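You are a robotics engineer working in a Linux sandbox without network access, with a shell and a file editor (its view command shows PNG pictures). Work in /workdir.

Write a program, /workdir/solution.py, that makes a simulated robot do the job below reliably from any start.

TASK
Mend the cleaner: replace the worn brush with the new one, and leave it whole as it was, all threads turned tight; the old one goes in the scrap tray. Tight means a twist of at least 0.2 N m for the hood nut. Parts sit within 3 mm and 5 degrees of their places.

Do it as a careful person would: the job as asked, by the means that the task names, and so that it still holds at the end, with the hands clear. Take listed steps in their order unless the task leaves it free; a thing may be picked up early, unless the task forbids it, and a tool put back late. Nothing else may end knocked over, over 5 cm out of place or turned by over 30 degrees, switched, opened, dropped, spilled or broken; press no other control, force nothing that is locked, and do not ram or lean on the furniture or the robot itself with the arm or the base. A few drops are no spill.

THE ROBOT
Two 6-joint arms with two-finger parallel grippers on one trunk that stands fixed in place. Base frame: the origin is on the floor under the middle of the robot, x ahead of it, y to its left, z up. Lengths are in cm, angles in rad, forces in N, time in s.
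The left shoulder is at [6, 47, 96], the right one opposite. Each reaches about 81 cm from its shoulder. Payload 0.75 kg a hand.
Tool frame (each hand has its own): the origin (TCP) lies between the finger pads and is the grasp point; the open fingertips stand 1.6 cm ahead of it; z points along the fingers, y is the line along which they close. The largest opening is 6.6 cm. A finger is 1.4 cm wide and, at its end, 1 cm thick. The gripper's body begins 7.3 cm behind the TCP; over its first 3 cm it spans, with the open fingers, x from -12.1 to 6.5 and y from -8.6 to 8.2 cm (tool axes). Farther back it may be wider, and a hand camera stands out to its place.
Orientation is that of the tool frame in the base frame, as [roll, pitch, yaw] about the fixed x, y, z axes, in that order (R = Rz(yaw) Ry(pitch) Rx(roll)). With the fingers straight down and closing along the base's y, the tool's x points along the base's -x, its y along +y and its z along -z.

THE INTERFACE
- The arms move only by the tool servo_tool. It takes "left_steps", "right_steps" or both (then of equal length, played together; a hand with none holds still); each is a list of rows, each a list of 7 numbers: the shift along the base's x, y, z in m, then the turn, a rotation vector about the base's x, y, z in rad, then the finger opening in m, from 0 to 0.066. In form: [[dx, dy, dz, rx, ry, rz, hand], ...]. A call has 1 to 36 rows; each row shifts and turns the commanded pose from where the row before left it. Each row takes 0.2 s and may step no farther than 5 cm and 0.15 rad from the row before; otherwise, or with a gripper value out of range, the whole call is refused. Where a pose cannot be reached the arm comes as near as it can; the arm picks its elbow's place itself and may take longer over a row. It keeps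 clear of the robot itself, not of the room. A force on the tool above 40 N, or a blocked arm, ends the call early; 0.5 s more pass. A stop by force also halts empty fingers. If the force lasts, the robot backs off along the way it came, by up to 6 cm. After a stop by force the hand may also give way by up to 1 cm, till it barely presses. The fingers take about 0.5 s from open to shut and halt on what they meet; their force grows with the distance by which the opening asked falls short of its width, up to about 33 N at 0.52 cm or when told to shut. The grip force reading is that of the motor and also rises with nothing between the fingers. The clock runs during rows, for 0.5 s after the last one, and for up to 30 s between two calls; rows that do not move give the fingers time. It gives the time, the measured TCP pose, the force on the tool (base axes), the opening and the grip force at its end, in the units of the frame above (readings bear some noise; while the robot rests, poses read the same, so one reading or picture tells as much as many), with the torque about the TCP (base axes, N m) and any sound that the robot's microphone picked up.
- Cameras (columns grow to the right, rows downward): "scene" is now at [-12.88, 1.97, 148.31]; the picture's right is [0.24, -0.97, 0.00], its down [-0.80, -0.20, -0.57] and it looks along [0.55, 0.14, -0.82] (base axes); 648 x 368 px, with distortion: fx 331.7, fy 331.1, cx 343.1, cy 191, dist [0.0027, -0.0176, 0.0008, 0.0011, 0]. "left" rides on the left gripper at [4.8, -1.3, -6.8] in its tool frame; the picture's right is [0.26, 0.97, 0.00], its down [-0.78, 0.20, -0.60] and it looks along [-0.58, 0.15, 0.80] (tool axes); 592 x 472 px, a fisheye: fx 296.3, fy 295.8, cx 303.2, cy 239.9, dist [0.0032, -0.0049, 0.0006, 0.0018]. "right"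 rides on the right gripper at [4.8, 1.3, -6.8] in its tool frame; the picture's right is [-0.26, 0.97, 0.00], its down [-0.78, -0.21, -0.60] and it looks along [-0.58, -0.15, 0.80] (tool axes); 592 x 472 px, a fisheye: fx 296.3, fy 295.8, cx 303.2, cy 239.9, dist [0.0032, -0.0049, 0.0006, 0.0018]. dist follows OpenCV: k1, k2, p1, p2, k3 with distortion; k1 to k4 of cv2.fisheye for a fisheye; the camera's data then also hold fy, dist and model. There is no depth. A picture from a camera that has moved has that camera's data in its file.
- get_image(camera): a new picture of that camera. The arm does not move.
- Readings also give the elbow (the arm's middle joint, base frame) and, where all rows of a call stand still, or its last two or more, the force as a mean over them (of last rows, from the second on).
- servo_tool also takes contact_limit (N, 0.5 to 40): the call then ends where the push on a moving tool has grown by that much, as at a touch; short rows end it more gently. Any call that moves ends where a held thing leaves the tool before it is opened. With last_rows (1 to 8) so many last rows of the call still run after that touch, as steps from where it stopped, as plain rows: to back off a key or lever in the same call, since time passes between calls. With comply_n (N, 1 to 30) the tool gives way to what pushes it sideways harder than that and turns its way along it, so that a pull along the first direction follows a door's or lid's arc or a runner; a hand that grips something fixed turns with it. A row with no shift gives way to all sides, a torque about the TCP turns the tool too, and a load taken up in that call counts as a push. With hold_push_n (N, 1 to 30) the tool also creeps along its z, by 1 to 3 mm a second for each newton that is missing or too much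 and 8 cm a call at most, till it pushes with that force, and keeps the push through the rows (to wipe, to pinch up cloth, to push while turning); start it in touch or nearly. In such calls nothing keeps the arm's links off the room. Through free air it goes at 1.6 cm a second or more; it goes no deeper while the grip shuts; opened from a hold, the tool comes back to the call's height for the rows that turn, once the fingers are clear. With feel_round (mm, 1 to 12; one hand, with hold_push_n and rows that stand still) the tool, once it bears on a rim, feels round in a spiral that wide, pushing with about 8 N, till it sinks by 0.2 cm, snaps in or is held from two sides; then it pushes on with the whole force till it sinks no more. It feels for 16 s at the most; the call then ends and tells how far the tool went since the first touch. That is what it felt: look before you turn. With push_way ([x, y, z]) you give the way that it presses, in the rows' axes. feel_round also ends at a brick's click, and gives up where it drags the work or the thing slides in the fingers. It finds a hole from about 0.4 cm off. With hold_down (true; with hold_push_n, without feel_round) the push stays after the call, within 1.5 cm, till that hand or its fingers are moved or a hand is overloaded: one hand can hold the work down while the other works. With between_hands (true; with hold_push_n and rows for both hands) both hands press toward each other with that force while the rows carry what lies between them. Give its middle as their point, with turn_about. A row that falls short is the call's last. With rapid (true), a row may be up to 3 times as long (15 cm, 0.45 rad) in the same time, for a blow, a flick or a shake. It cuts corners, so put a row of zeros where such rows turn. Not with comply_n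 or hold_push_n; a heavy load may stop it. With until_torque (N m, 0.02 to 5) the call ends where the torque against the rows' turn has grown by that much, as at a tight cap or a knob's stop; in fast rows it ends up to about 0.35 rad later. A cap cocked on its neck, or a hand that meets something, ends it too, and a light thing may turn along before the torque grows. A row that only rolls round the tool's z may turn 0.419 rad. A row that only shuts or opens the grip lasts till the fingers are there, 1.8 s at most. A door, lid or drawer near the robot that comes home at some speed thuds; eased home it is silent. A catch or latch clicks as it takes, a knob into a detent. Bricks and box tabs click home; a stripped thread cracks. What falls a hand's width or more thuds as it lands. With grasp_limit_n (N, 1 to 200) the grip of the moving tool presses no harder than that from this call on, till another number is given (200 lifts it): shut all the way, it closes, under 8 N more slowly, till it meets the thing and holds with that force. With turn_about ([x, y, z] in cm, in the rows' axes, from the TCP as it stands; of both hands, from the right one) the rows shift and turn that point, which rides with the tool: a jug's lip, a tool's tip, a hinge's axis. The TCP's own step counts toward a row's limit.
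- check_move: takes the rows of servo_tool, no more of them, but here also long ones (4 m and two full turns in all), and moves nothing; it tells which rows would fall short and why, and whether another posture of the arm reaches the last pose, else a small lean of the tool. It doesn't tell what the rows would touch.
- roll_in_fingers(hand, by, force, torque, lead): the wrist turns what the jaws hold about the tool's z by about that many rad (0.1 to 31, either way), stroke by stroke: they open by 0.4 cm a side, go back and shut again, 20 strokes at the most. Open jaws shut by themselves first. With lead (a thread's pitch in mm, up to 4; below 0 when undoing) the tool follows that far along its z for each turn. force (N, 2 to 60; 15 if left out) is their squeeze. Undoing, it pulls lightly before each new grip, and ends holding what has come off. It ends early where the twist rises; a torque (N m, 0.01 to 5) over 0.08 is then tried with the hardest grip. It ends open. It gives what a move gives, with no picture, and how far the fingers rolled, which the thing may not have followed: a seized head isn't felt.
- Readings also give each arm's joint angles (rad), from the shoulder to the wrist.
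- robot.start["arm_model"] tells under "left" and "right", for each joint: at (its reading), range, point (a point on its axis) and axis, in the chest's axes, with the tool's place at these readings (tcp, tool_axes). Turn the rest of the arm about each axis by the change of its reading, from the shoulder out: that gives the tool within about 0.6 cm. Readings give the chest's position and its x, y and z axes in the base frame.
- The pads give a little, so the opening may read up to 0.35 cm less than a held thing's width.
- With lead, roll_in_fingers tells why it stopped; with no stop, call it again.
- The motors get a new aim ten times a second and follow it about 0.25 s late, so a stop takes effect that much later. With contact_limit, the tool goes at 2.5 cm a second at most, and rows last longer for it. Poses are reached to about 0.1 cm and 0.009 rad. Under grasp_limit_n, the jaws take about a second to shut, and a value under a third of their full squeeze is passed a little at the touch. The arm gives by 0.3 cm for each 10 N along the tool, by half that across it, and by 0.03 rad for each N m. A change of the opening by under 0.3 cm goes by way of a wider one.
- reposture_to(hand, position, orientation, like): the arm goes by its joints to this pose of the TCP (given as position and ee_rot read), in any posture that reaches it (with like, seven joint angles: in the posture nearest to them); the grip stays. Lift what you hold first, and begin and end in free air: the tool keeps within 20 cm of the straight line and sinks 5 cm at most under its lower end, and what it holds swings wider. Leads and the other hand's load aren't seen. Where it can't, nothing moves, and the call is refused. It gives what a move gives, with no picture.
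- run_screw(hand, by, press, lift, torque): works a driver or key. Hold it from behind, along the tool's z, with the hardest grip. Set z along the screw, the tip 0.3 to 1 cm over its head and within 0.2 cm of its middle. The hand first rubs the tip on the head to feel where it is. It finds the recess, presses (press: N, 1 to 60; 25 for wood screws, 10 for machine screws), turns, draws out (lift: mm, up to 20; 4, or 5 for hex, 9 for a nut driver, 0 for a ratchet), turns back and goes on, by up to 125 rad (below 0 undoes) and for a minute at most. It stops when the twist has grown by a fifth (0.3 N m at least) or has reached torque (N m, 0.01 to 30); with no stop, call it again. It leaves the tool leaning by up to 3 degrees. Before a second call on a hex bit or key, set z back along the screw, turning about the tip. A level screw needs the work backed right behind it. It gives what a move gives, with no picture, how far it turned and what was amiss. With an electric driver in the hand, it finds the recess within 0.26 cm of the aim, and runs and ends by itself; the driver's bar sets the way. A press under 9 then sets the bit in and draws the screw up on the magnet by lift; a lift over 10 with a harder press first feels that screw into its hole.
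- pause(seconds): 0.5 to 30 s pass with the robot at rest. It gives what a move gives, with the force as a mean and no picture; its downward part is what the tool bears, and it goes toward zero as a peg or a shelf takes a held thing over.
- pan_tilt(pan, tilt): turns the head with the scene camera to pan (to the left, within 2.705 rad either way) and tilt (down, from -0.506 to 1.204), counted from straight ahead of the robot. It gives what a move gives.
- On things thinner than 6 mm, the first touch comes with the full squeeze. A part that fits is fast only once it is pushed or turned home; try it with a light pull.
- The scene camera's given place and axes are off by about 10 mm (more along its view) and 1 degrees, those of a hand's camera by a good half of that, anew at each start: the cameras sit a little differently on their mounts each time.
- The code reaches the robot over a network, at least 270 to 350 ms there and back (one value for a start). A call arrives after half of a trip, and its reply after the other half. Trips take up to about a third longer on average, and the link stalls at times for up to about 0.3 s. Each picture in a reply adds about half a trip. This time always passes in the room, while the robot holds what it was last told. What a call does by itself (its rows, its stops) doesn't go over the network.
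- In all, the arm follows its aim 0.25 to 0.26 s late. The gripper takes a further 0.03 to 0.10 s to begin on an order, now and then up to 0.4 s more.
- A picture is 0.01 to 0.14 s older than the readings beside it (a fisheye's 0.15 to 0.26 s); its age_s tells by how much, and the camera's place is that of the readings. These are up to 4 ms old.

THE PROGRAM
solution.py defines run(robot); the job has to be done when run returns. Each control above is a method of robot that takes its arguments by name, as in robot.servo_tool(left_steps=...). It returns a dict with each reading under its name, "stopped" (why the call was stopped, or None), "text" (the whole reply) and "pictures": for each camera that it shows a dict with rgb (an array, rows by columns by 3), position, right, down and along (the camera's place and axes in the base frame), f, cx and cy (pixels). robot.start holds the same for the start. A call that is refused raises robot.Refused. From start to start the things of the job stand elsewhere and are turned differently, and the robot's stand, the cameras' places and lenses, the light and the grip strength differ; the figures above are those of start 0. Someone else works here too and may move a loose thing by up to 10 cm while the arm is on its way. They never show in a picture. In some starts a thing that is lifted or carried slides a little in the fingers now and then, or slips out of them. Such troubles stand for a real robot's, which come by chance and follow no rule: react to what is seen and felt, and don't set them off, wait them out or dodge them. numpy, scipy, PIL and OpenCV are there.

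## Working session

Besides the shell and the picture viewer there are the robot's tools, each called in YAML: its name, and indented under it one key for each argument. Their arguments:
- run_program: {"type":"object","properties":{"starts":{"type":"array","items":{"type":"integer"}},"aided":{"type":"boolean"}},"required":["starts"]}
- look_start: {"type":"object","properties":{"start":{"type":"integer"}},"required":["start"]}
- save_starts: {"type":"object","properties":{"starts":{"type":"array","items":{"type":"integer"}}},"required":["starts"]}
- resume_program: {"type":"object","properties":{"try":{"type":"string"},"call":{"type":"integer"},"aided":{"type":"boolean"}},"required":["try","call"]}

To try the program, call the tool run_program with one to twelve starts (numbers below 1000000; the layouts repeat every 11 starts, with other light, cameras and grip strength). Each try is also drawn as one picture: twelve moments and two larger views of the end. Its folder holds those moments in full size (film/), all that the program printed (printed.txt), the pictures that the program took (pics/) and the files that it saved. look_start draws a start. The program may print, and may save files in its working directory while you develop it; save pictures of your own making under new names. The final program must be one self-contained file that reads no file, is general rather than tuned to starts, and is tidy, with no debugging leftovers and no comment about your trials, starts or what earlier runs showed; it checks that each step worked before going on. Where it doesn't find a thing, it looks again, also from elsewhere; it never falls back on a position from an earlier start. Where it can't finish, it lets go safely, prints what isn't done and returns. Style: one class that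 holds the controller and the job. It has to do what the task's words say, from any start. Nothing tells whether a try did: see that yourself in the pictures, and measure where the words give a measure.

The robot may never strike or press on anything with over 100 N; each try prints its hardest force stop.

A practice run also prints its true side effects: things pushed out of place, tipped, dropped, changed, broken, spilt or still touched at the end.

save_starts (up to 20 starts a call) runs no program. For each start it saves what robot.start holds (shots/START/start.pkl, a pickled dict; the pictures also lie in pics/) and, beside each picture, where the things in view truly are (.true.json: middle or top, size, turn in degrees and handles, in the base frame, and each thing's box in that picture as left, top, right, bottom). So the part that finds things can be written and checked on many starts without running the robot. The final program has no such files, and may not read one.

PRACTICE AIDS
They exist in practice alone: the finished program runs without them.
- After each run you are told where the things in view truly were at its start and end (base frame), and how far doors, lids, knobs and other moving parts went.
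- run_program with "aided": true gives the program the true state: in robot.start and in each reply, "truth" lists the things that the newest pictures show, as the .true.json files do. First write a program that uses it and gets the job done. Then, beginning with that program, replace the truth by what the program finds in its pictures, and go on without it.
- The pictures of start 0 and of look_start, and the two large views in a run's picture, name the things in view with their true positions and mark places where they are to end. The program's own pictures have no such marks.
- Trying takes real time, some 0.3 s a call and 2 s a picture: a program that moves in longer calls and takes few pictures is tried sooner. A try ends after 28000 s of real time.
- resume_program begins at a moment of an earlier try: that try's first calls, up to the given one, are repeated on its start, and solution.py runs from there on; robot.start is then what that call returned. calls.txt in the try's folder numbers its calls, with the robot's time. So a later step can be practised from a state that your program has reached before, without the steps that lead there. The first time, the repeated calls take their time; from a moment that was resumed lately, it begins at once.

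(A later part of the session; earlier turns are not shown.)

```bash
cd /workdir; ls; ls dev; cat solution.py | head -20; wc -l dev/mender.py dev/single_v7.py; cat dev/cfg.json; ls runs | tail -20
```

```text
dev
pics
runs
shots
solution.py
start0
__pycache__
am.pkl
b2.py
b3.py
b4.py
b5.py
ba.py
ba2.py
base.py
bias.py
body.py
body_v1.py
body_v2.py
body_v3.py
body_v4.py
body_v5.py
body_v6.py
body_v7.py
body_v8.py
build.sh
cfg.json
cl.pkl
crop.py
ctl.py
dbg.py
dims.py
drops.py
ed.py
ex.py
fc.txt
finger.pkl
fitcleaner.py
fitfinger.py
geo.py
geo_v7.py
handv.py
kin.py
mender.py
mont.py
moves.py
off.py
ortho.py
plan.py
raw.py
replay.py
showlog.py
single_v7.py
sl
slides.py
t1.py
t2.py
t3.py
t_cal.py
t_col.py
t_col2.py
t_drag.py
t_first.py
t_head.py
t_park.py
t_spot.py
vis.py
x_lie.py
x_moves.py
x_scen.py
x_tight.py
x_tight2.py
import sys
sys.path.insert(0, '/workdir/dev')
from dbg import run
  1615 dev/mender.py
  1602 dev/single_v7.py
  3217 total
{"truth":1}
043_start181
043_start182
043_start183
043_start184
043_start185
043_start186
044_start178
045_start178
046_start110
046_start114
046_start122
046_start124
046_start125
046_start129
046_start132
046_start139
046_start140
046_start168
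046_start171
046_start310
```

```bash
cd /workdir/dev; sed -n 1,560p mender.py
```

```text
"""Mends a tip cleaner: takes it apart, swaps the worn brush for the new one and puts it together again."""
from contextlib import suppress
from itertools import islice, product, tee
from types import SimpleNamespace

import cv2
import numpy as np
from numpy.linalg import inv, norm
from scipy.linalg import block_diag, eigh
from scipy.ndimage import gaussian_filter1d
from scipy.spatial import ConvexHull, KDTree
from scipy.spatial.transform import Rotation

UP = np.array([0.0, 0.0, 1.0])
QUARTER = np.pi / 2


def frame(origin=(0, 0, 0), turn=(0, 0, 0)):
    """A 4 x 4 pose from an origin and a rotation vector."""
    pose = np.eye(4)
    pose[:3, :3] = cv2.Rodrigues(np.array(turn, float))[0]
    pose[:3, 3] = origin
    return pose


def upright(x=0.0, y=0.0, z=0.0, yaw=0.0):
    return frame((x, y, z), (0, 0, yaw))


def yaw_of(pose):
    return np.arctan2(pose[1, 0], pose[0, 0])


def from_axes(axes, origin):
    return frame(origin, Rotation.from_matrix(np.transpose(axes)).as_rotvec())


def apply(pose, points):
    return np.asarray(points) @ pose[:3, :3].T + pose[:3, 3]


def moved(pose, twist):
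    """The pose shifted by twist[:3] and turned about its own origin by twist[3:]."""
    result = frame(turn=twist[3:]) @ pose
    result[:3, 3] = pose[:3, 3] + twist[:3]
    return result


def between(start, end):
    """The twist that moves one pose to another."""
    turn = Rotation.from_matrix(end[:3, :3] @ start[:3, :3].T).as_rotvec()
    return np.r_[end[:3, 3] - start[:3, 3], turn]


def unit(vectors):
    return vectors / (norm(vectors, axis=-1, keepdims=True) + 1e-12)


def project(picture, points):
    """Pixels of points given in the camera's axes."""
    x, y, z = np.moveaxis(points, -1, 0)
    k = picture["dist"]
    radius = np.hypot(x, y) + 1e-9
    if picture["model"] == "fisheye":
        angle = np.arctan2(radius, z)
        scale = angle * np.polyval([k[3], k[2], k[1], k[0], 1], angle ** 2) / radius
    else:
        z = np.maximum(z, 0.5 * radius)
        scale = np.polyval([k[4], k[1], k[0], 1], (radius / z) ** 2) / z
    return np.stack([x * scale * picture["f"] + picture["cx"], y * scale * picture["fy"] + picture["cy"]], -1)


def sample(image, pixels, outside=0.0):
    pixels = np.asarray(pixels, np.float32)
    if not pixels.size:
        return np.zeros(pixels.shape[:-1] + image.shape[2:])
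    return cv2.remap(image, pixels[..., 0], pixels[..., 1], cv2.INTER_LINEAR, borderValue=outside)


def log_colours(picture):
    return np.log(cv2.GaussianBlur(picture["rgb"].astype(np.float32), (0, 0), 0.7) + 8)


def colour_cast(picture):
    """A camera's cast, as logarithms, from a wide view, most of which is grey."""
    logs = log_colours(picture)
    return np.median(logs - logs[..., 1:2], (0, 1))


def in_picture(picture, pixels, margin=6):
    size = np.array(picture["rgb"].shape[1::-1])
    inside = np.all((pixels > margin) & (pixels < size - margin), -1)
    if picture["model"] == "fisheye":
        inside &= norm(pixels - size / 2, axis=-1) < 0.515 * size[0]
    return inside


def solid(corners, edges=np.zeros((0, 13)), side=None):
    """A convex piece: its corners, faces, edge samples and, if round, its side (radius, bottom, top, x).

    An edge sample is a point, its tangent, the normals of the two faces that meet there and a fillet radius.
    """
    corners = np.array(corners, float)
    faces = np.unique(ConvexHull(corners).equations.round(6), axis=0)
    return {"corners": corners, "faces": faces, "edges": edges, "side": side}


def rim(radius, z, x, facing, count):
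    angles = np.arange(count) * 2 * np.pi / count
    out = np.c_[np.cos(angles), np.sin(angles), np.zeros(count)]
    return np.c_[out * radius + [x, 0, z], np.cross(UP, out), np.tile(facing * UP, (count, 1)), out, np.zeros(count)]


def bores(holes, z, facing=1):
    rims = [rim(radius, z, x, facing, 12) for x, radius in holes]
    for edges in rims:
        edges[:, 9:12] = facing * UP
    return rims


def drum(radius, bottom, top, x=0.0, bore=None):
    count = 28 if radius > 1 else 12
    rims = [rim(radius, top, x, 1, count), rim(radius, bottom, x, -1, count)]
    holes = [(x, bore)] if bore else []
    edges = np.vstack(rims + bores(holes, top) + bores(holes, bottom, -1))
    return solid(np.vstack(rims)[:, :3], edges, (radius, bottom, top, x))


def block(length, width, bottom, top, fillet=0.0, holes=()):
    half = np.array([length, width, top - bottom]) / 2
    middle = UP * (top + bottom) / 2
    edges = bores(holes, top)
    for along, (first, second) in enumerate([(1, 2), (2, 0), (0, 1)]):
        count = max(2, int(round(half[along])) * 4)
        tangent = np.eye(3)[along]
        steps = np.linspace(-1, 1, count)[:, None] * tangent * (half[along] - fillet - 0.25)
        for a in (-np.eye(3)[first], np.eye(3)[first]):
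            for b in (-np.eye(3)[second], np.eye(3)[second]):
                points = middle + (a + b) * (half - fillet) + steps
                edges.append(np.c_[points, np.tile([*tangent, *a, *b, fillet], (count, 1))])
    signs = np.array([[a, b, c] for a in (-1, 1) for b in (-1, 1) for c in (-1, 1)])
    return solid(middle + signs * half, np.vstack(edges))


def outline(piece, eye):
    """A piece's edges as seen from eye: points, tangents, outward directions, and which are seen, which bound it."""
    edges = piece["edges"]
    points, tangents, first, second, fillet = edges[:, :3], edges[:, 3:6], edges[:, 6:9], edges[:, 9:12], edges[:, 12:]
    rays = unit(eye - points)
    facing = np.c_[np.sum(first * rays, 1), np.sum(second * rays, 1)]
    outward = unit(np.cross(tangents, rays))
    outward *= np.where(np.sum(outward * (first + second), 1) < 0, -1, 1)[:, None]
    bounding = (facing.max(1) > 0.03) & (facing.min(1) < 0.03)
    seen = bounding | ((facing.min(1) > 0.03) & (fillet[:, 0] == 0))
    points = points + fillet * outward
    if piece["side"]:
        radius, bottom, top, x = piece["side"]
        distance = np.hypot(eye[0] - x, eye[1])
        heights = np.linspace(bottom, top, 4 + 2 * int(top - bottom))[1:-1]
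        sides = np.repeat([-1, 1], len(heights))
        angles = np.arctan2(eye[1], eye[0] - x) + sides * np.arccos(min(1, radius / distance))
        out = np.c_[np.cos(angles), np.sin(angles), 0 * angles]
        clear = np.full(len(out), distance > 1.5 * radius + 1)
        points = np.vstack([points, out * radius + [x, 0, 0] + np.tile(heights, 2)[:, None] * UP])
        tangents, outward = np.vstack([tangents, 0 * out + UP]), np.vstack([outward, out])
        seen, bounding = np.r_[seen, clear], np.r_[bounding, clear]
    return points, tangents, outward, seen, bounding


def screened(piece, eye, points, margin):
    """Which points the piece, grown by margin, hides from eye."""
    faces = piece["faces"]
    start = faces[:, :3] @ eye + faces[:, 3] - margin
    slope = (points - eye) @ faces[:, :3].T
    crossing = -start / np.where(slope == 0, 1e-12, slope)
    enter = np.where(slope < 0, crossing, -np.inf).max(-1)
    leave = np.where(slope >= 0, crossing, np.inf).min(-1)
    return (enter < leave) & (enter < 1) & (leave > 0)


def match_edges(picture, points, tangents, outward, reach, dark_inside=False):
    """Looks across each edge (camera axes) for a step in colour: its offset in pixels, its weight, pixels per cm."""
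    pixels = project(picture, points)
    along = unit(project(picture, points + 0.01 * tangents) - pixels)
    across = along[:, ::-1] * [-1, 1]
    scale = np.sum((project(picture, points + 0.01 * outward) - pixels) * across, 1) / 0.01
    across *= np.sign(scale)[:, None]
    offsets = np.arange(-reach - 2, reach + 2.1, 0.5)
    line = pixels[:, None] + offsets[:, None] * across[:, None]
    profile = sum(sample(picture["tone"], line + shift * along[:, None]) for shift in (-1, 0, 1)) / 3
    slope = 2 * gaussian_filter1d(profile, 1.2, axis=1, order=1)[:, 3:-3]
    strength = np.maximum(slope.sum(2), 0) / 3 ** 0.5 if dark_inside else norm(slope, axis=2)
    before, here, after, offsets = strength[:, :-2], strength[:, 1:-1], strength[:, 2:], offsets[4:-4]
    peaks = (here > before) & (here >= after) & (here > 0.012)
    best = np.arange(len(points)), np.argmax(peaks * np.sqrt(here) * np.exp(-1.4 * (offsets / reach) ** 2), 1)
    before, here, after = before[best], here[best], after[best]
    offset = offsets[best[1]] + 0.25 * (before - after) / np.minimum(before - 2 * here + after, -1e-9)
    return np.where(peaks[best], offset, 0), peaks[best] * np.minimum(here / 0.06, 1), np.abs(scale)


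def least_gap(pieces, others):
    """A lower bound of the distance between two sets of pieces in the same axes; below 0 where they overlap."""
    def apart(first, second):
        return (second["corners"] @ first["faces"][:, :3].T + first["faces"][:, 3]).min(0).max()

    return min(max(apart(piece, other), apart(other, piece)) for piece, other in product(pieces, others))


def placed(piece, pose):
    normals = piece["faces"][:, :3] @ pose[:3, :3].T
    return {"corners": apply(pose, piece["corners"]),
            "faces": np.c_[normals, piece["faces"][:, 3] - normals @ pose[:3, 3]]}


def corners_of(thing):
    return np.vstack([piece["corners"] for piece in thing.pieces])


def silhouette(thing, eye, depth):
    """Points of a thing's outline as seen from eye, in its axes, and steps of some depth outward from them."""
    points, _, outward, _, bounding = map(np.concatenate, zip(*(outline(piece, eye) for piece in thing.pieces)))
    for piece in thing.pieces:
        bounding &= ~screened(piece, eye, 2 * (points + depth * outward) - eye, 0)
    return points[bounding], depth * outward[bounding]


def top_of(thing):
    """The point over a thing's middle at the height of its highest corner."""
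    middle = apply(thing.pose, thing.pieces[0]["corners"].mean(0))
    return np.r_[middle[:2], apply(thing.pose, corners_of(thing))[:, 2].max()]


def levelled(thing):
    """The pose that a thing takes on the bench once it no longer leans on anything."""
    return thing.pose if thing.round else upright(*top_of(thing)[:2], 0, yaw_of(thing.pose))


def hold_of(thing, lean):
    """The grip's height, the fingertips' reach past it and its width, for a hand that leans on a thing."""
    leans, *columns = zip(*thing.grips)
    return [np.interp(abs(lean), leans, column) for column in columns]


def holes_of(thing):
    """Where its pins go into a part."""
    height = STUD_TOP - thing.entry if thing.kind == "hood" else 0
    return np.array([(x, 0, height) for x in ((0,) if thing.round else (-STUD_X, STUD_X))])


def resting(thing, tilt=(0, 0)):
    """The pose of a thing that is tipped about its x and y and lies on the origin."""
    pose = frame(turn=(*tilt, 0)) @ frame(-thing.pieces[0]["corners"].mean(0))
    return frame(-UP * apply(pose, corners_of(thing))[:, 2].min()) @ pose


def fanned(thing, attitude, reach):
    """An attitude, turned about the vertical to either side, where that changes the thing's outline."""
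    step = 0.25 if thing.round else 0.1
    count = 0 if thing.round and abs(attitude[2, 2]) > 0.9 else round(reach / step)
    return [upright(yaw=index * step) @ attitude for index in range(-count, count + 1)]


def either_way(*tilts):
    return [(0, 0)] + [(sign * x, sign * y) for x, y in tilts for sign in (1, -1)]


def cuboid(xs, ys, zs):
    return solid(list(product(xs, ys, zs)))


def grid(centre, reach, step):
    """Points round a centre, out to reach (x, y, z)."""
    axes = [np.arange(-round(r / step), round(r / step) + 1) * step for r in reach]
    return np.stack(np.meshgrid(*axes), -1).reshape(-1, 3) + centre


def spread(*deviations):
    return np.diag(np.square(deviations))


# The cleaner's axes: origin on the bench under its middle, x along it, y towards the arm, z up. Lengths in cm.
STUD_X, STUD_TOP, SPINDLE_X, SPINDLE_TOP, CLEANER_TOP = 5.6, 12.0, 1.725, 9.8, 12.6
PITCH, THREAD = 0.1, 0.65
PULL = 3.8
# Readings of the wrist's torque (N m), which hold about 0.05 of friction: on the seat, jammed, tight, not to be passed.
SEATED_TORQUE, JAM_TORQUE, TIGHT_TORQUE, FULL_TORQUE = 0.14, 0.19, 0.27, 0.38

# seat: height of the underside when fitted; entry: that height when the holes meet their pins;
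# grips: for some leans of the hand on the part (rad), the grip's height, the fingertips' reach past it, and its width;
# tilts: how it may come to lie, as turns about its x and y.
HUB = drum(0.76, 2.97, 4.6, bore=0.38)
TUMBLES = either_way((0, QUARTER)) + [(0, np.pi)]
BRUSH = dict(seat=4.4, entry=SPINDLE_TOP, round=True, tilts=TUMBLES,
             grips=[(0, 3.85, 0.4, 1.5), (0.5, 4.05, 0.4, 1.5), (0.6, 1.9, 0.8, 2.85), (1.6, 1.7, 0.8, 2.85),
                    (2.4, 1.1, 0.8, 2.85), (3.1, 0.8, 0.6, 2.85)])
PLATE = dict(entry=STUD_TOP, round=False,
             tilts=either_way((0.4, 0), (0.8, 0), (1.4, 0), (0, 0.14), (0, 0.28), (0, 0.45)))
PARTS = {
    "base": dict(colour="grey", seat=0.0, round=False, pieces=[
        block(16.0, 8.4, -0.5, 4.3, fillet=0.55), cuboid((-10.3, 10.3), (-1.4, 1.4), (0, 0.4))] + [
        piece for side in (-1, 1) for piece in (
            drum(0.59, 4.3, 9.3, side * STUD_X), drum(0.25, 9.3, 11.95, side * STUD_X),
            drum(0.57, 4.3, 4.4, side * SPINDLE_X), drum(0.29, 4.4, 9.78, side * SPINDLE_X))]),
    "tray": dict(colour="gold", seat=0.0, entry=0.0, round=False, tilts=either_way(),
                 pieces=[block(9.0, 9.0, 0, 2.3, fillet=0.3)]),
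    "brush": dict(BRUSH, colour="gold", pieces=[drum(1.5, 0, 2.97, bore=0.38), HUB]),
    "worn brush": dict(BRUSH, colour="grey", pieces=[drum(1.355, 0, 2.97, bore=0.38), HUB]),
    "bridge": dict(PLATE, colour="grey", seat=9.3, grips=[(0, 0.55, 0.4, 2.4), (0.8, 0.87, 0.4, 2.4)], pieces=[
        block(13.2, 2.42, 0, 0.8, holes=[(x, 0.35) for x in (-STUD_X, -SPINDLE_X, SPINDLE_X, STUD_X)] + [(0, 0.58)])]),
    "guard": dict(PLATE, colour="red", seat=10.4, grips=[(0, 0.55, 0.4, 3.2), (0.8, 0.87, 0.4, 3.2)], pieces=[
        block(13.4, 3.2, 0, 0.8, holes=[(-STUD_X, 0.35), (STUD_X, 0.35), (0, 0.5)])]),
    "hood": dict(colour="grey", seat=4.3, entry=STUD_TOP - 5.8, round=False,
                 tilts=either_way((0, 0.14), (0.2, 0), (0.45, 0), (0, 0.35), (0.5, 0.3), (0.5, -0.3)),
                 grips=[(0, 4.4, 0.4, 5.2), (0.8, 4.7, 0.4, 5.2)],
                 pieces=[block(14.6, 5.2, 0, 6.1, holes=[(-STUD_X, 0.375), (STUD_X, 0.375), (0, 0.8)])]),
    "nut": dict(colour="grey", seat=11.2, entry=STUD_TOP, round=True, tilts=TUMBLES,
                grips=[(0, 0.9, 0.4, 2.5), (0.8, 1.2, 0.7, 2.5), (1.6, 0.9, 0.8, 2.5), (2.4, 0.5, 0.6, 2.5),
                       (3.1, 0.7, 0.4, 2.5)],
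                pieces=[drum(1.26, 0.4, 1.4, bore=0.36), drum(0.75, 0, 0.4, bore=0.34)]),
}

# The hand, in tool axes. A finger's y counts outward from its own face.
FINGERTIP = 1.6
HAND = [cuboid((-2.9, 2.9), (-8.6, 8.6), (-10.8, -7.3)), cuboid((2.9, 6.6), (-2.6, 0), (-10.2, -6.6)),
        cuboid((-12.1, -2.9), (-2.5, 2.5), (-15, -10)), cuboid((-3.8, 3.8), (-3.8, 3.8), (-23, -10.8))]
FINGER_BULK = [[(x, y, 1.0) for x in (-0.8, 1.0) for y in (0, 1)]
               + [(x, y, z) for x in (-3.1, 3.1) for y in (0.5, 3) for z in (-5, -7.3)]]
FINGER_SHADE = [[(x, y, 1.62) for x in (-0.09, 0.91) for y in (0, 0.2)]
                + [(x, y, -4.6) for x in (-2.35, 2.25) for y in (0.6, 3)],
                [(x, y, z) for y in (0.6, 2.8) for x, z in (
                    (1.5, -2.6), (2.2, -3.0), (2.65, -3.8), (2.75, -7.5), (-2.3, -7.5), (-2.3, -4.6))]]
# A finger's outline in the hand's camera: from, to, outward, samples.
FINGER_EDGES = [((0.71, -0.007, 1.6), (0.11, -0.007, 1.6), (0, -1, 0), 8),
                ((-0.16, 0.016, 1.37), (-1.705, 0.458, -3.01), (-1, -1, 0), 30),
                ((0.946, 0.304, 1.355), (1.447, 1.358, -1.03), (0, 1, 1), 20)]

# The arm: its six joints among the seven readings; how far each sags, trails its command and gives for 1 N cm (rad).
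JOINTS = [0, 1, 3, 4, 5, 6]
SAG = np.array([0.0, 21.0, 6.0, 0.0, 0.0, 0.0]) * 1e-3
FRICTION = np.array([2.7, 13.0, 4.4, 3.8, 4.5, 2.4]) * 1e-3
GIVE = np.array([10.0, 7.0, 5.5, 55.0, 18.0, 100.0]) * 1e-5
WRIST_TO_TCP, WRIST_REACH = 19.97, 59.0
TRUNK = cuboid((-25, 21), (-60, 60), (0, 85.5))
GENTLE_GRIP, FIRM_GRIP = 10, 200
OPEN, CLEARANCE = 6.6, 1.6
ROLL_SPAN, LEAST_BEND, MAX_LEAN = 2.5, 0.3, 0.9
STANDBY = {"left": (30, 45, 112), "right": (25, -25, 108)}
TRIES, STROKES = 5, 16
TIP_ERROR, HELD_MARGIN = 0.6, 0.2
FAIR_MATCH, GOOD_MATCH, SURE_MATCH, CLOSE_MATCH = 0.45, 0.65, 0.75, 0.85
DOWN = frame(turn=(0, np.pi, 0))
ASIDE = upright(20, 9, 22) @ DOWN

# How far a thing may be from where it is thought to be, by where it is: shifts (cm) and turns (rad).
PLAY = {"fixed": spread(*[0.002] * 3, *[1e-4] * 3), "cleaner": spread(0.06, 0.06, 0.04, 0.002, 0.002, 0.008),
        "bench": spread(1.0, 1.0, 0.1, 0.005, 0.005, 0.2), "astray": spread(1.0, 1.0, 0.4, 0.1, 0.1, 0.2),
        "hand": spread(0.4, 0.05, 0.4, 0.015, 0.03, 0.02)}
LOOSE = ("bench", "astray")
BENCH = grid((0, 0, 0), (32, 24, 0), 1.0)
# Grades of a place to park: cost, margin round the part, room and lean of the hand, whether it spares others' places.
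PARKING_GRADES = [(0, 2.2, 0.7, 0.06, True), (5, 1.4, 0.7, 0.06, True), (40, 1.0, 0.4, 0.13, True),
                  (80, 1.0, 0.4, 0.13, False), (120, 0.7, 0.15, 0.5, False)]
# Places from which to look over the bench: x, y and the wrist's roll.
LOOKOUTS = [(4, 2, 1.0), (-12, 8, 1.0), (18, 8, 1.0), (0, 6, -0.8), (0, 0, 2.4), (-14, 0, 2.4), (14, 2, 2.4),
            (-4, 2, -2.2)]


class Mender:
    """Changes the cleaner's worn brush with the left arm, guided by the hand's camera."""

    def __init__(self, robot):
        self.robot = robot
        self.reading = robot.start
        model = robot.start["arm_model"]["left"]
        chest = np.array(robot.start["chest position"])
        self.zero = np.array(model["at"])[JOINTS]
        self.limits = np.array(model["range"])[JOINTS]
        self.pivots = np.array(model["point"])[JOINTS] + chest
        self.axes = unit(np.array(model["axis"])[JOINTS])
        self.tool = from_axes(model["tool_axes"], model["tcp"] + chest)
        self.mount = inv(self.tool) @ self.given_pose(robot.start["pictures"]["left"])
        self.casts = {camera: colour_cast(picture) for camera, picture in robot.start["pictures"].items()}
        self.opening = OPEN
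        self.command, self.aim = self.joints, self.forward(self.joints)[0]
        self.drive = np.array([np.zeros(6), SAG, FRICTION])
        self.drive_doubt = spread(*[0.1] * 3, *[0.004] * 3, *(0.002 + 0.2 * SAG), *(0.3 * FRICTION))
        self.reset_model(np.eye(4))
        self.things, self.held = [], None
        self.free, self.foreign = np.zeros(len(BENCH), bool), np.zeros(len(BENCH), bool)
        self.base = self.add("base", "fixed")
        self.hood, self.guard, self.bridge = (self.add(kind, "cleaner") for kind in ("hood", "guard", "bridge"))
        self.nuts = [self.add("nut", "cleaner", x) for x in (-STUD_X, STUD_X)]
        self.brushes = [self.add("brush", "cleaner", x) for x in (-SPINDLE_X, SPINDLE_X)]
        self.new_brush, self.tray, self.worn_brush = self.add("brush", None), self.add("tray", None), None

    def reset_model(self, stand):
        """Starts the arm's model afresh from a rough pose of the robot in the cleaner's axes."""
        self.stand = self.head = stand
        self.offsets, self.flange, self.last_seen_from = np.zeros(6), np.eye(4), self.joints
        self.doubt = spread(0.01, *[0.03] * 4, 0.02, 1.5, 1.5, 1.5, 0.04, *[0.04] * 3, *[0.004] * 3)

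    def add(self, kind, place, x=0.0):
        thing = SimpleNamespace(**PARTS[kind], kind=kind, place=place, spread=PLAY.get(place), parking=None,
                                fallen=False, match=0.0)
        thing.pose = thing.prior = thing.home = upright(x, 0, thing.seat)
        thing.width = hold_of(thing, 0)[2] if "grips" in PARTS[kind] else None
        self.things.append(thing)
        return thing

    def note(self, thing, place, pose):
        """Notes where a thing is. The pose of one in the hand is in tool axes."""
        thing.place, thing.pose, thing.prior, thing.spread = place, pose, pose, PLAY.get(place)
        if place == "hand" or thing is self.held:
            self.held, thing.fallen = thing if place == "hand" else None, place is None

    # ---- Kinematics

    @property
    def joints(self):
        return np.array(self.reading["left_joint angles"])[JOINTS]

    @property
    def hand(self):
        return self.kinematics(self.joints)[0]

    def forward(self, joints):
        """The tool's pose in the base frame as the motors have it, with each joint's axis and pivot."""
        chain, axes, pivots = np.eye(4), [], []
        for axis, pivot, angle in zip(self.axes, self.pivots, joints - self.zero):
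            axes.append(chain[:3, :3] @ axis)
            pivots.append(apply(chain, pivot))
            link = frame(turn=axis * angle)
            link[:3, 3] = pivot - link[:3, :3] @ pivot
            chain = chain @ link
        return chain @ self.tool, np.array(axes), np.array(pivots)

    def kinematics(self, joints, point=(0, 0, 0)):
        """The tool's true pose in the cleaner's axes, and the Jacobian of a point on it."""
        pose, axes, pivots = self.forward(joints + self.offsets)
        pose = self.stand @ pose @ self.flange
        axes = axes @ self.stand[:3, :3].T
        return pose, np.c_[np.cross(axes, apply(pose, point) - apply(self.stand, pivots)), axes].T

    def solve(self, goal, joints):
        """Joint angles for a pose, or None where the arm can't take it."""
        for _ in range(40):
            pose, jacobian = self.kinematics(joints)
            error = between(pose, goal)
            if norm(error) < 1e-4:
                return joints if np.all((self.limits.T - joints) * [[-1], [1]] > 0.05) else None
            step = np.linalg.solve(jacobian, error)
            joints = joints + step / max(1, np.abs(step[:5]).max() / 0.2)
            joints[2] = max(joints[2], 0.1)
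            joints[5] = (joints[5] + np.pi) % (2 * np.pi) - np.pi
        return None

    def within_reach(self, pose):
        """The pose, leaned towards the shoulder as far as the reach needs, about the grip or the held part's holes."""
        pivot = apply(self.held.pose, holes_of(self.held).mean(0)) if self.held else UP * (FINGERTIP - 0.4)
        centre = apply(pose, pivot)
        wrist, shoulder = apply(pose, -WRIST_TO_TCP * UP) - centre, apply(self.stand, self.pivots[1]) - centre
        least = (wrist @ wrist + shoulder @ shoulder - WRIST_REACH ** 2) / (2 * norm(wrist) * norm(shoulder))
        angle, widest = np.arccos(np.clip([unit(wrist) @ unit(shoulder), least], -1, 1))
        if angle <= widest:
            return pose
        return frame(centre, unit(np.cross(wrist, shoulder)) * (angle - widest)) @ frame(-centre) @ pose

    # ---- Motion

    def loads(self, joints):
        """The share of its full sag that each joint shows: the shoulder's grows as the arm stretches."""
        return np.array([1, norm((self.forward(joints)[2][4] - self.pivots[1])[:2]) / WRIST_REACH, 1, 1, 1, 1])

    def aim_for(self, joints):
        """The pose to command so that the arm, but for friction, rests at these joint angles."""
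        drift, sag, _ = self.drive
        return moved(self.forward(joints - sag * self.loads(joints))[0], -drift)

    def send(self, commands, **options):
        """Plays joint commands, one a row. Tells whether they ran to the end."""
        for first in range(0, len(commands), 36):
            batch = commands[first:first + 36]
            aims = [self.aim, *map(self.aim_for, batch)]
            rows = [[*(step[:3] / 100).tolist(), *step[3:].tolist(), self.opening / 100]
                    for step in map(between, aims, aims[1:])]
            self.reading = self.robot.servo_tool(left_steps=rows, **options)
            self.command, self.aim = batch[-1], aims[-1]
            if self.reading["stopped"]:
                self.command, self.aim = self.joints, self.aim_for(self.joints)
                self.drive_doubt[:6, :6] += spread(0.2, 0.2, 0.6, 0.015, 0.015, 0.01)
                return False
        return True

    def follow(self, path, free=True):
        """Leads each joint along a path by as much as its friction holds it back, then lets it rest there."""
        path = np.array([self.joints, *path])
        steps = np.diff(path, axis=0)
        ways = np.sign(steps) * (np.abs(steps).sum(0) > 0.25 * FRICTION)
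        led = list(path[1:] + ways * self.drive[2])
        finished = self.send([path[0] + ways[0] * self.drive[2], *led, led[-1], led[-1], path[-1]])
        if self.held and not self.is_holding():
            raise RuntimeError(f"the {self.held.kind} left the fingers")
        if not finished:
            raise RuntimeError(self.reading["stopped"])
        if free and norm(between(self.hand, self.kinematics(path[-1])[0])[:3]) > 2.5:
            self.send(path[::-1])
            raise RuntimeError("the arm fell short of its place")
        if free:
            self.learn_drive(path[-1], ways[-1], np.abs(path[-1] - path[0]))

    def learn_drive(self, goal, ways, travel):
        """Corrects the estimates of drift, sag and friction by where a move in free air ended (a Kalman filter)."""
        pose, axes, pivots = self.forward(goal)
        jacobian = np.c_[np.cross(axes, pose[:3, 3] - pivots), axes].T
        effects = np.c_[np.eye(6), jacobian * self.loads(goal), -jacobian * ways]
        self.drive_doubt += spread(*[0.015 + 0.1 * travel[:3].max()] * 3, *[0.0004] * 3,
                                   *(0.003 * travel[:5]), 0, *(0.01 * FRICTION))
        noise = spread(*[0.045] * 3, *[0.002] * 3) + jacobian @ spread(*(0.4 * FRICTION)) @ jacobian.T
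        gain = self.drive_doubt @ effects.T @ inv(effects @ self.drive_doubt @ effects.T + noise)
        self.drive += (gain @ between(pose, self.forward(self.joints)[0])).reshape(3, 6)
        self.drive[2] = np.clip(self.drive[2], 0.5 * FRICTION, 1.6 * FRICTION)
        self.drive_doubt -= gain @ effects @ self.drive_doubt

    def joints_for(self, pose, seed=None):
        joints = self.solve(self.within_reach(pose), self.joints if seed is None else seed)
        if joints is None:
            raise RuntimeError("a pose is out of the arm's reach")
        return joints

    @staticmethod
    def eased(rows):
        """Shares of a way, one a row, that start and end gently and step by 1 / rows at most."""
        count = int(np.ceil(rows)) + 2
        speeds = np.minimum(np.minimum(np.arange(1, count + 1), np.arange(count, 0, -1)), 3)
        return np.cumsum(speeds) / speeds.sum()

    def glide(self, goal, pace=1.5, free=True):
        """Moves along a straight line, by pace cm a row at most."""
        start = self.hand
        twist = between(start, goal)
        path = [self.joints]
        for share in self.eased(max(norm(twist[:3]) / pace, norm(twist[3:]) / 0.08)):
            path.append(self.joints_for(moved(start, twist * share), path[-1]))
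        self.follow(path[1:], free)

    def settle(self, goal, aside=0.12, height=0.12):
        """Glides to a pose until the hand is within the given errors (cm) of it."""
        for attempt in range(9):
            error = between(self.hand, self.within_reach(goal))
            slack = 1 + max(0, attempt - 3) / 5
            if norm(error[:2]) < aside * slack and abs(error[2]) < height * slack and norm(error[3:]) < 0.02 * slack:
                return
            self.glide(goal)
        raise RuntimeError("the hand didn't get to its place")

    def swing(self, goal):
        """Moves to a pose by the joints, which keeps the wrist's roll within its range."""
        start, end, path = self.joints, self.joints_for(goal), []
        roll = end[5] - start[5]
        if abs(roll) > 1:
```

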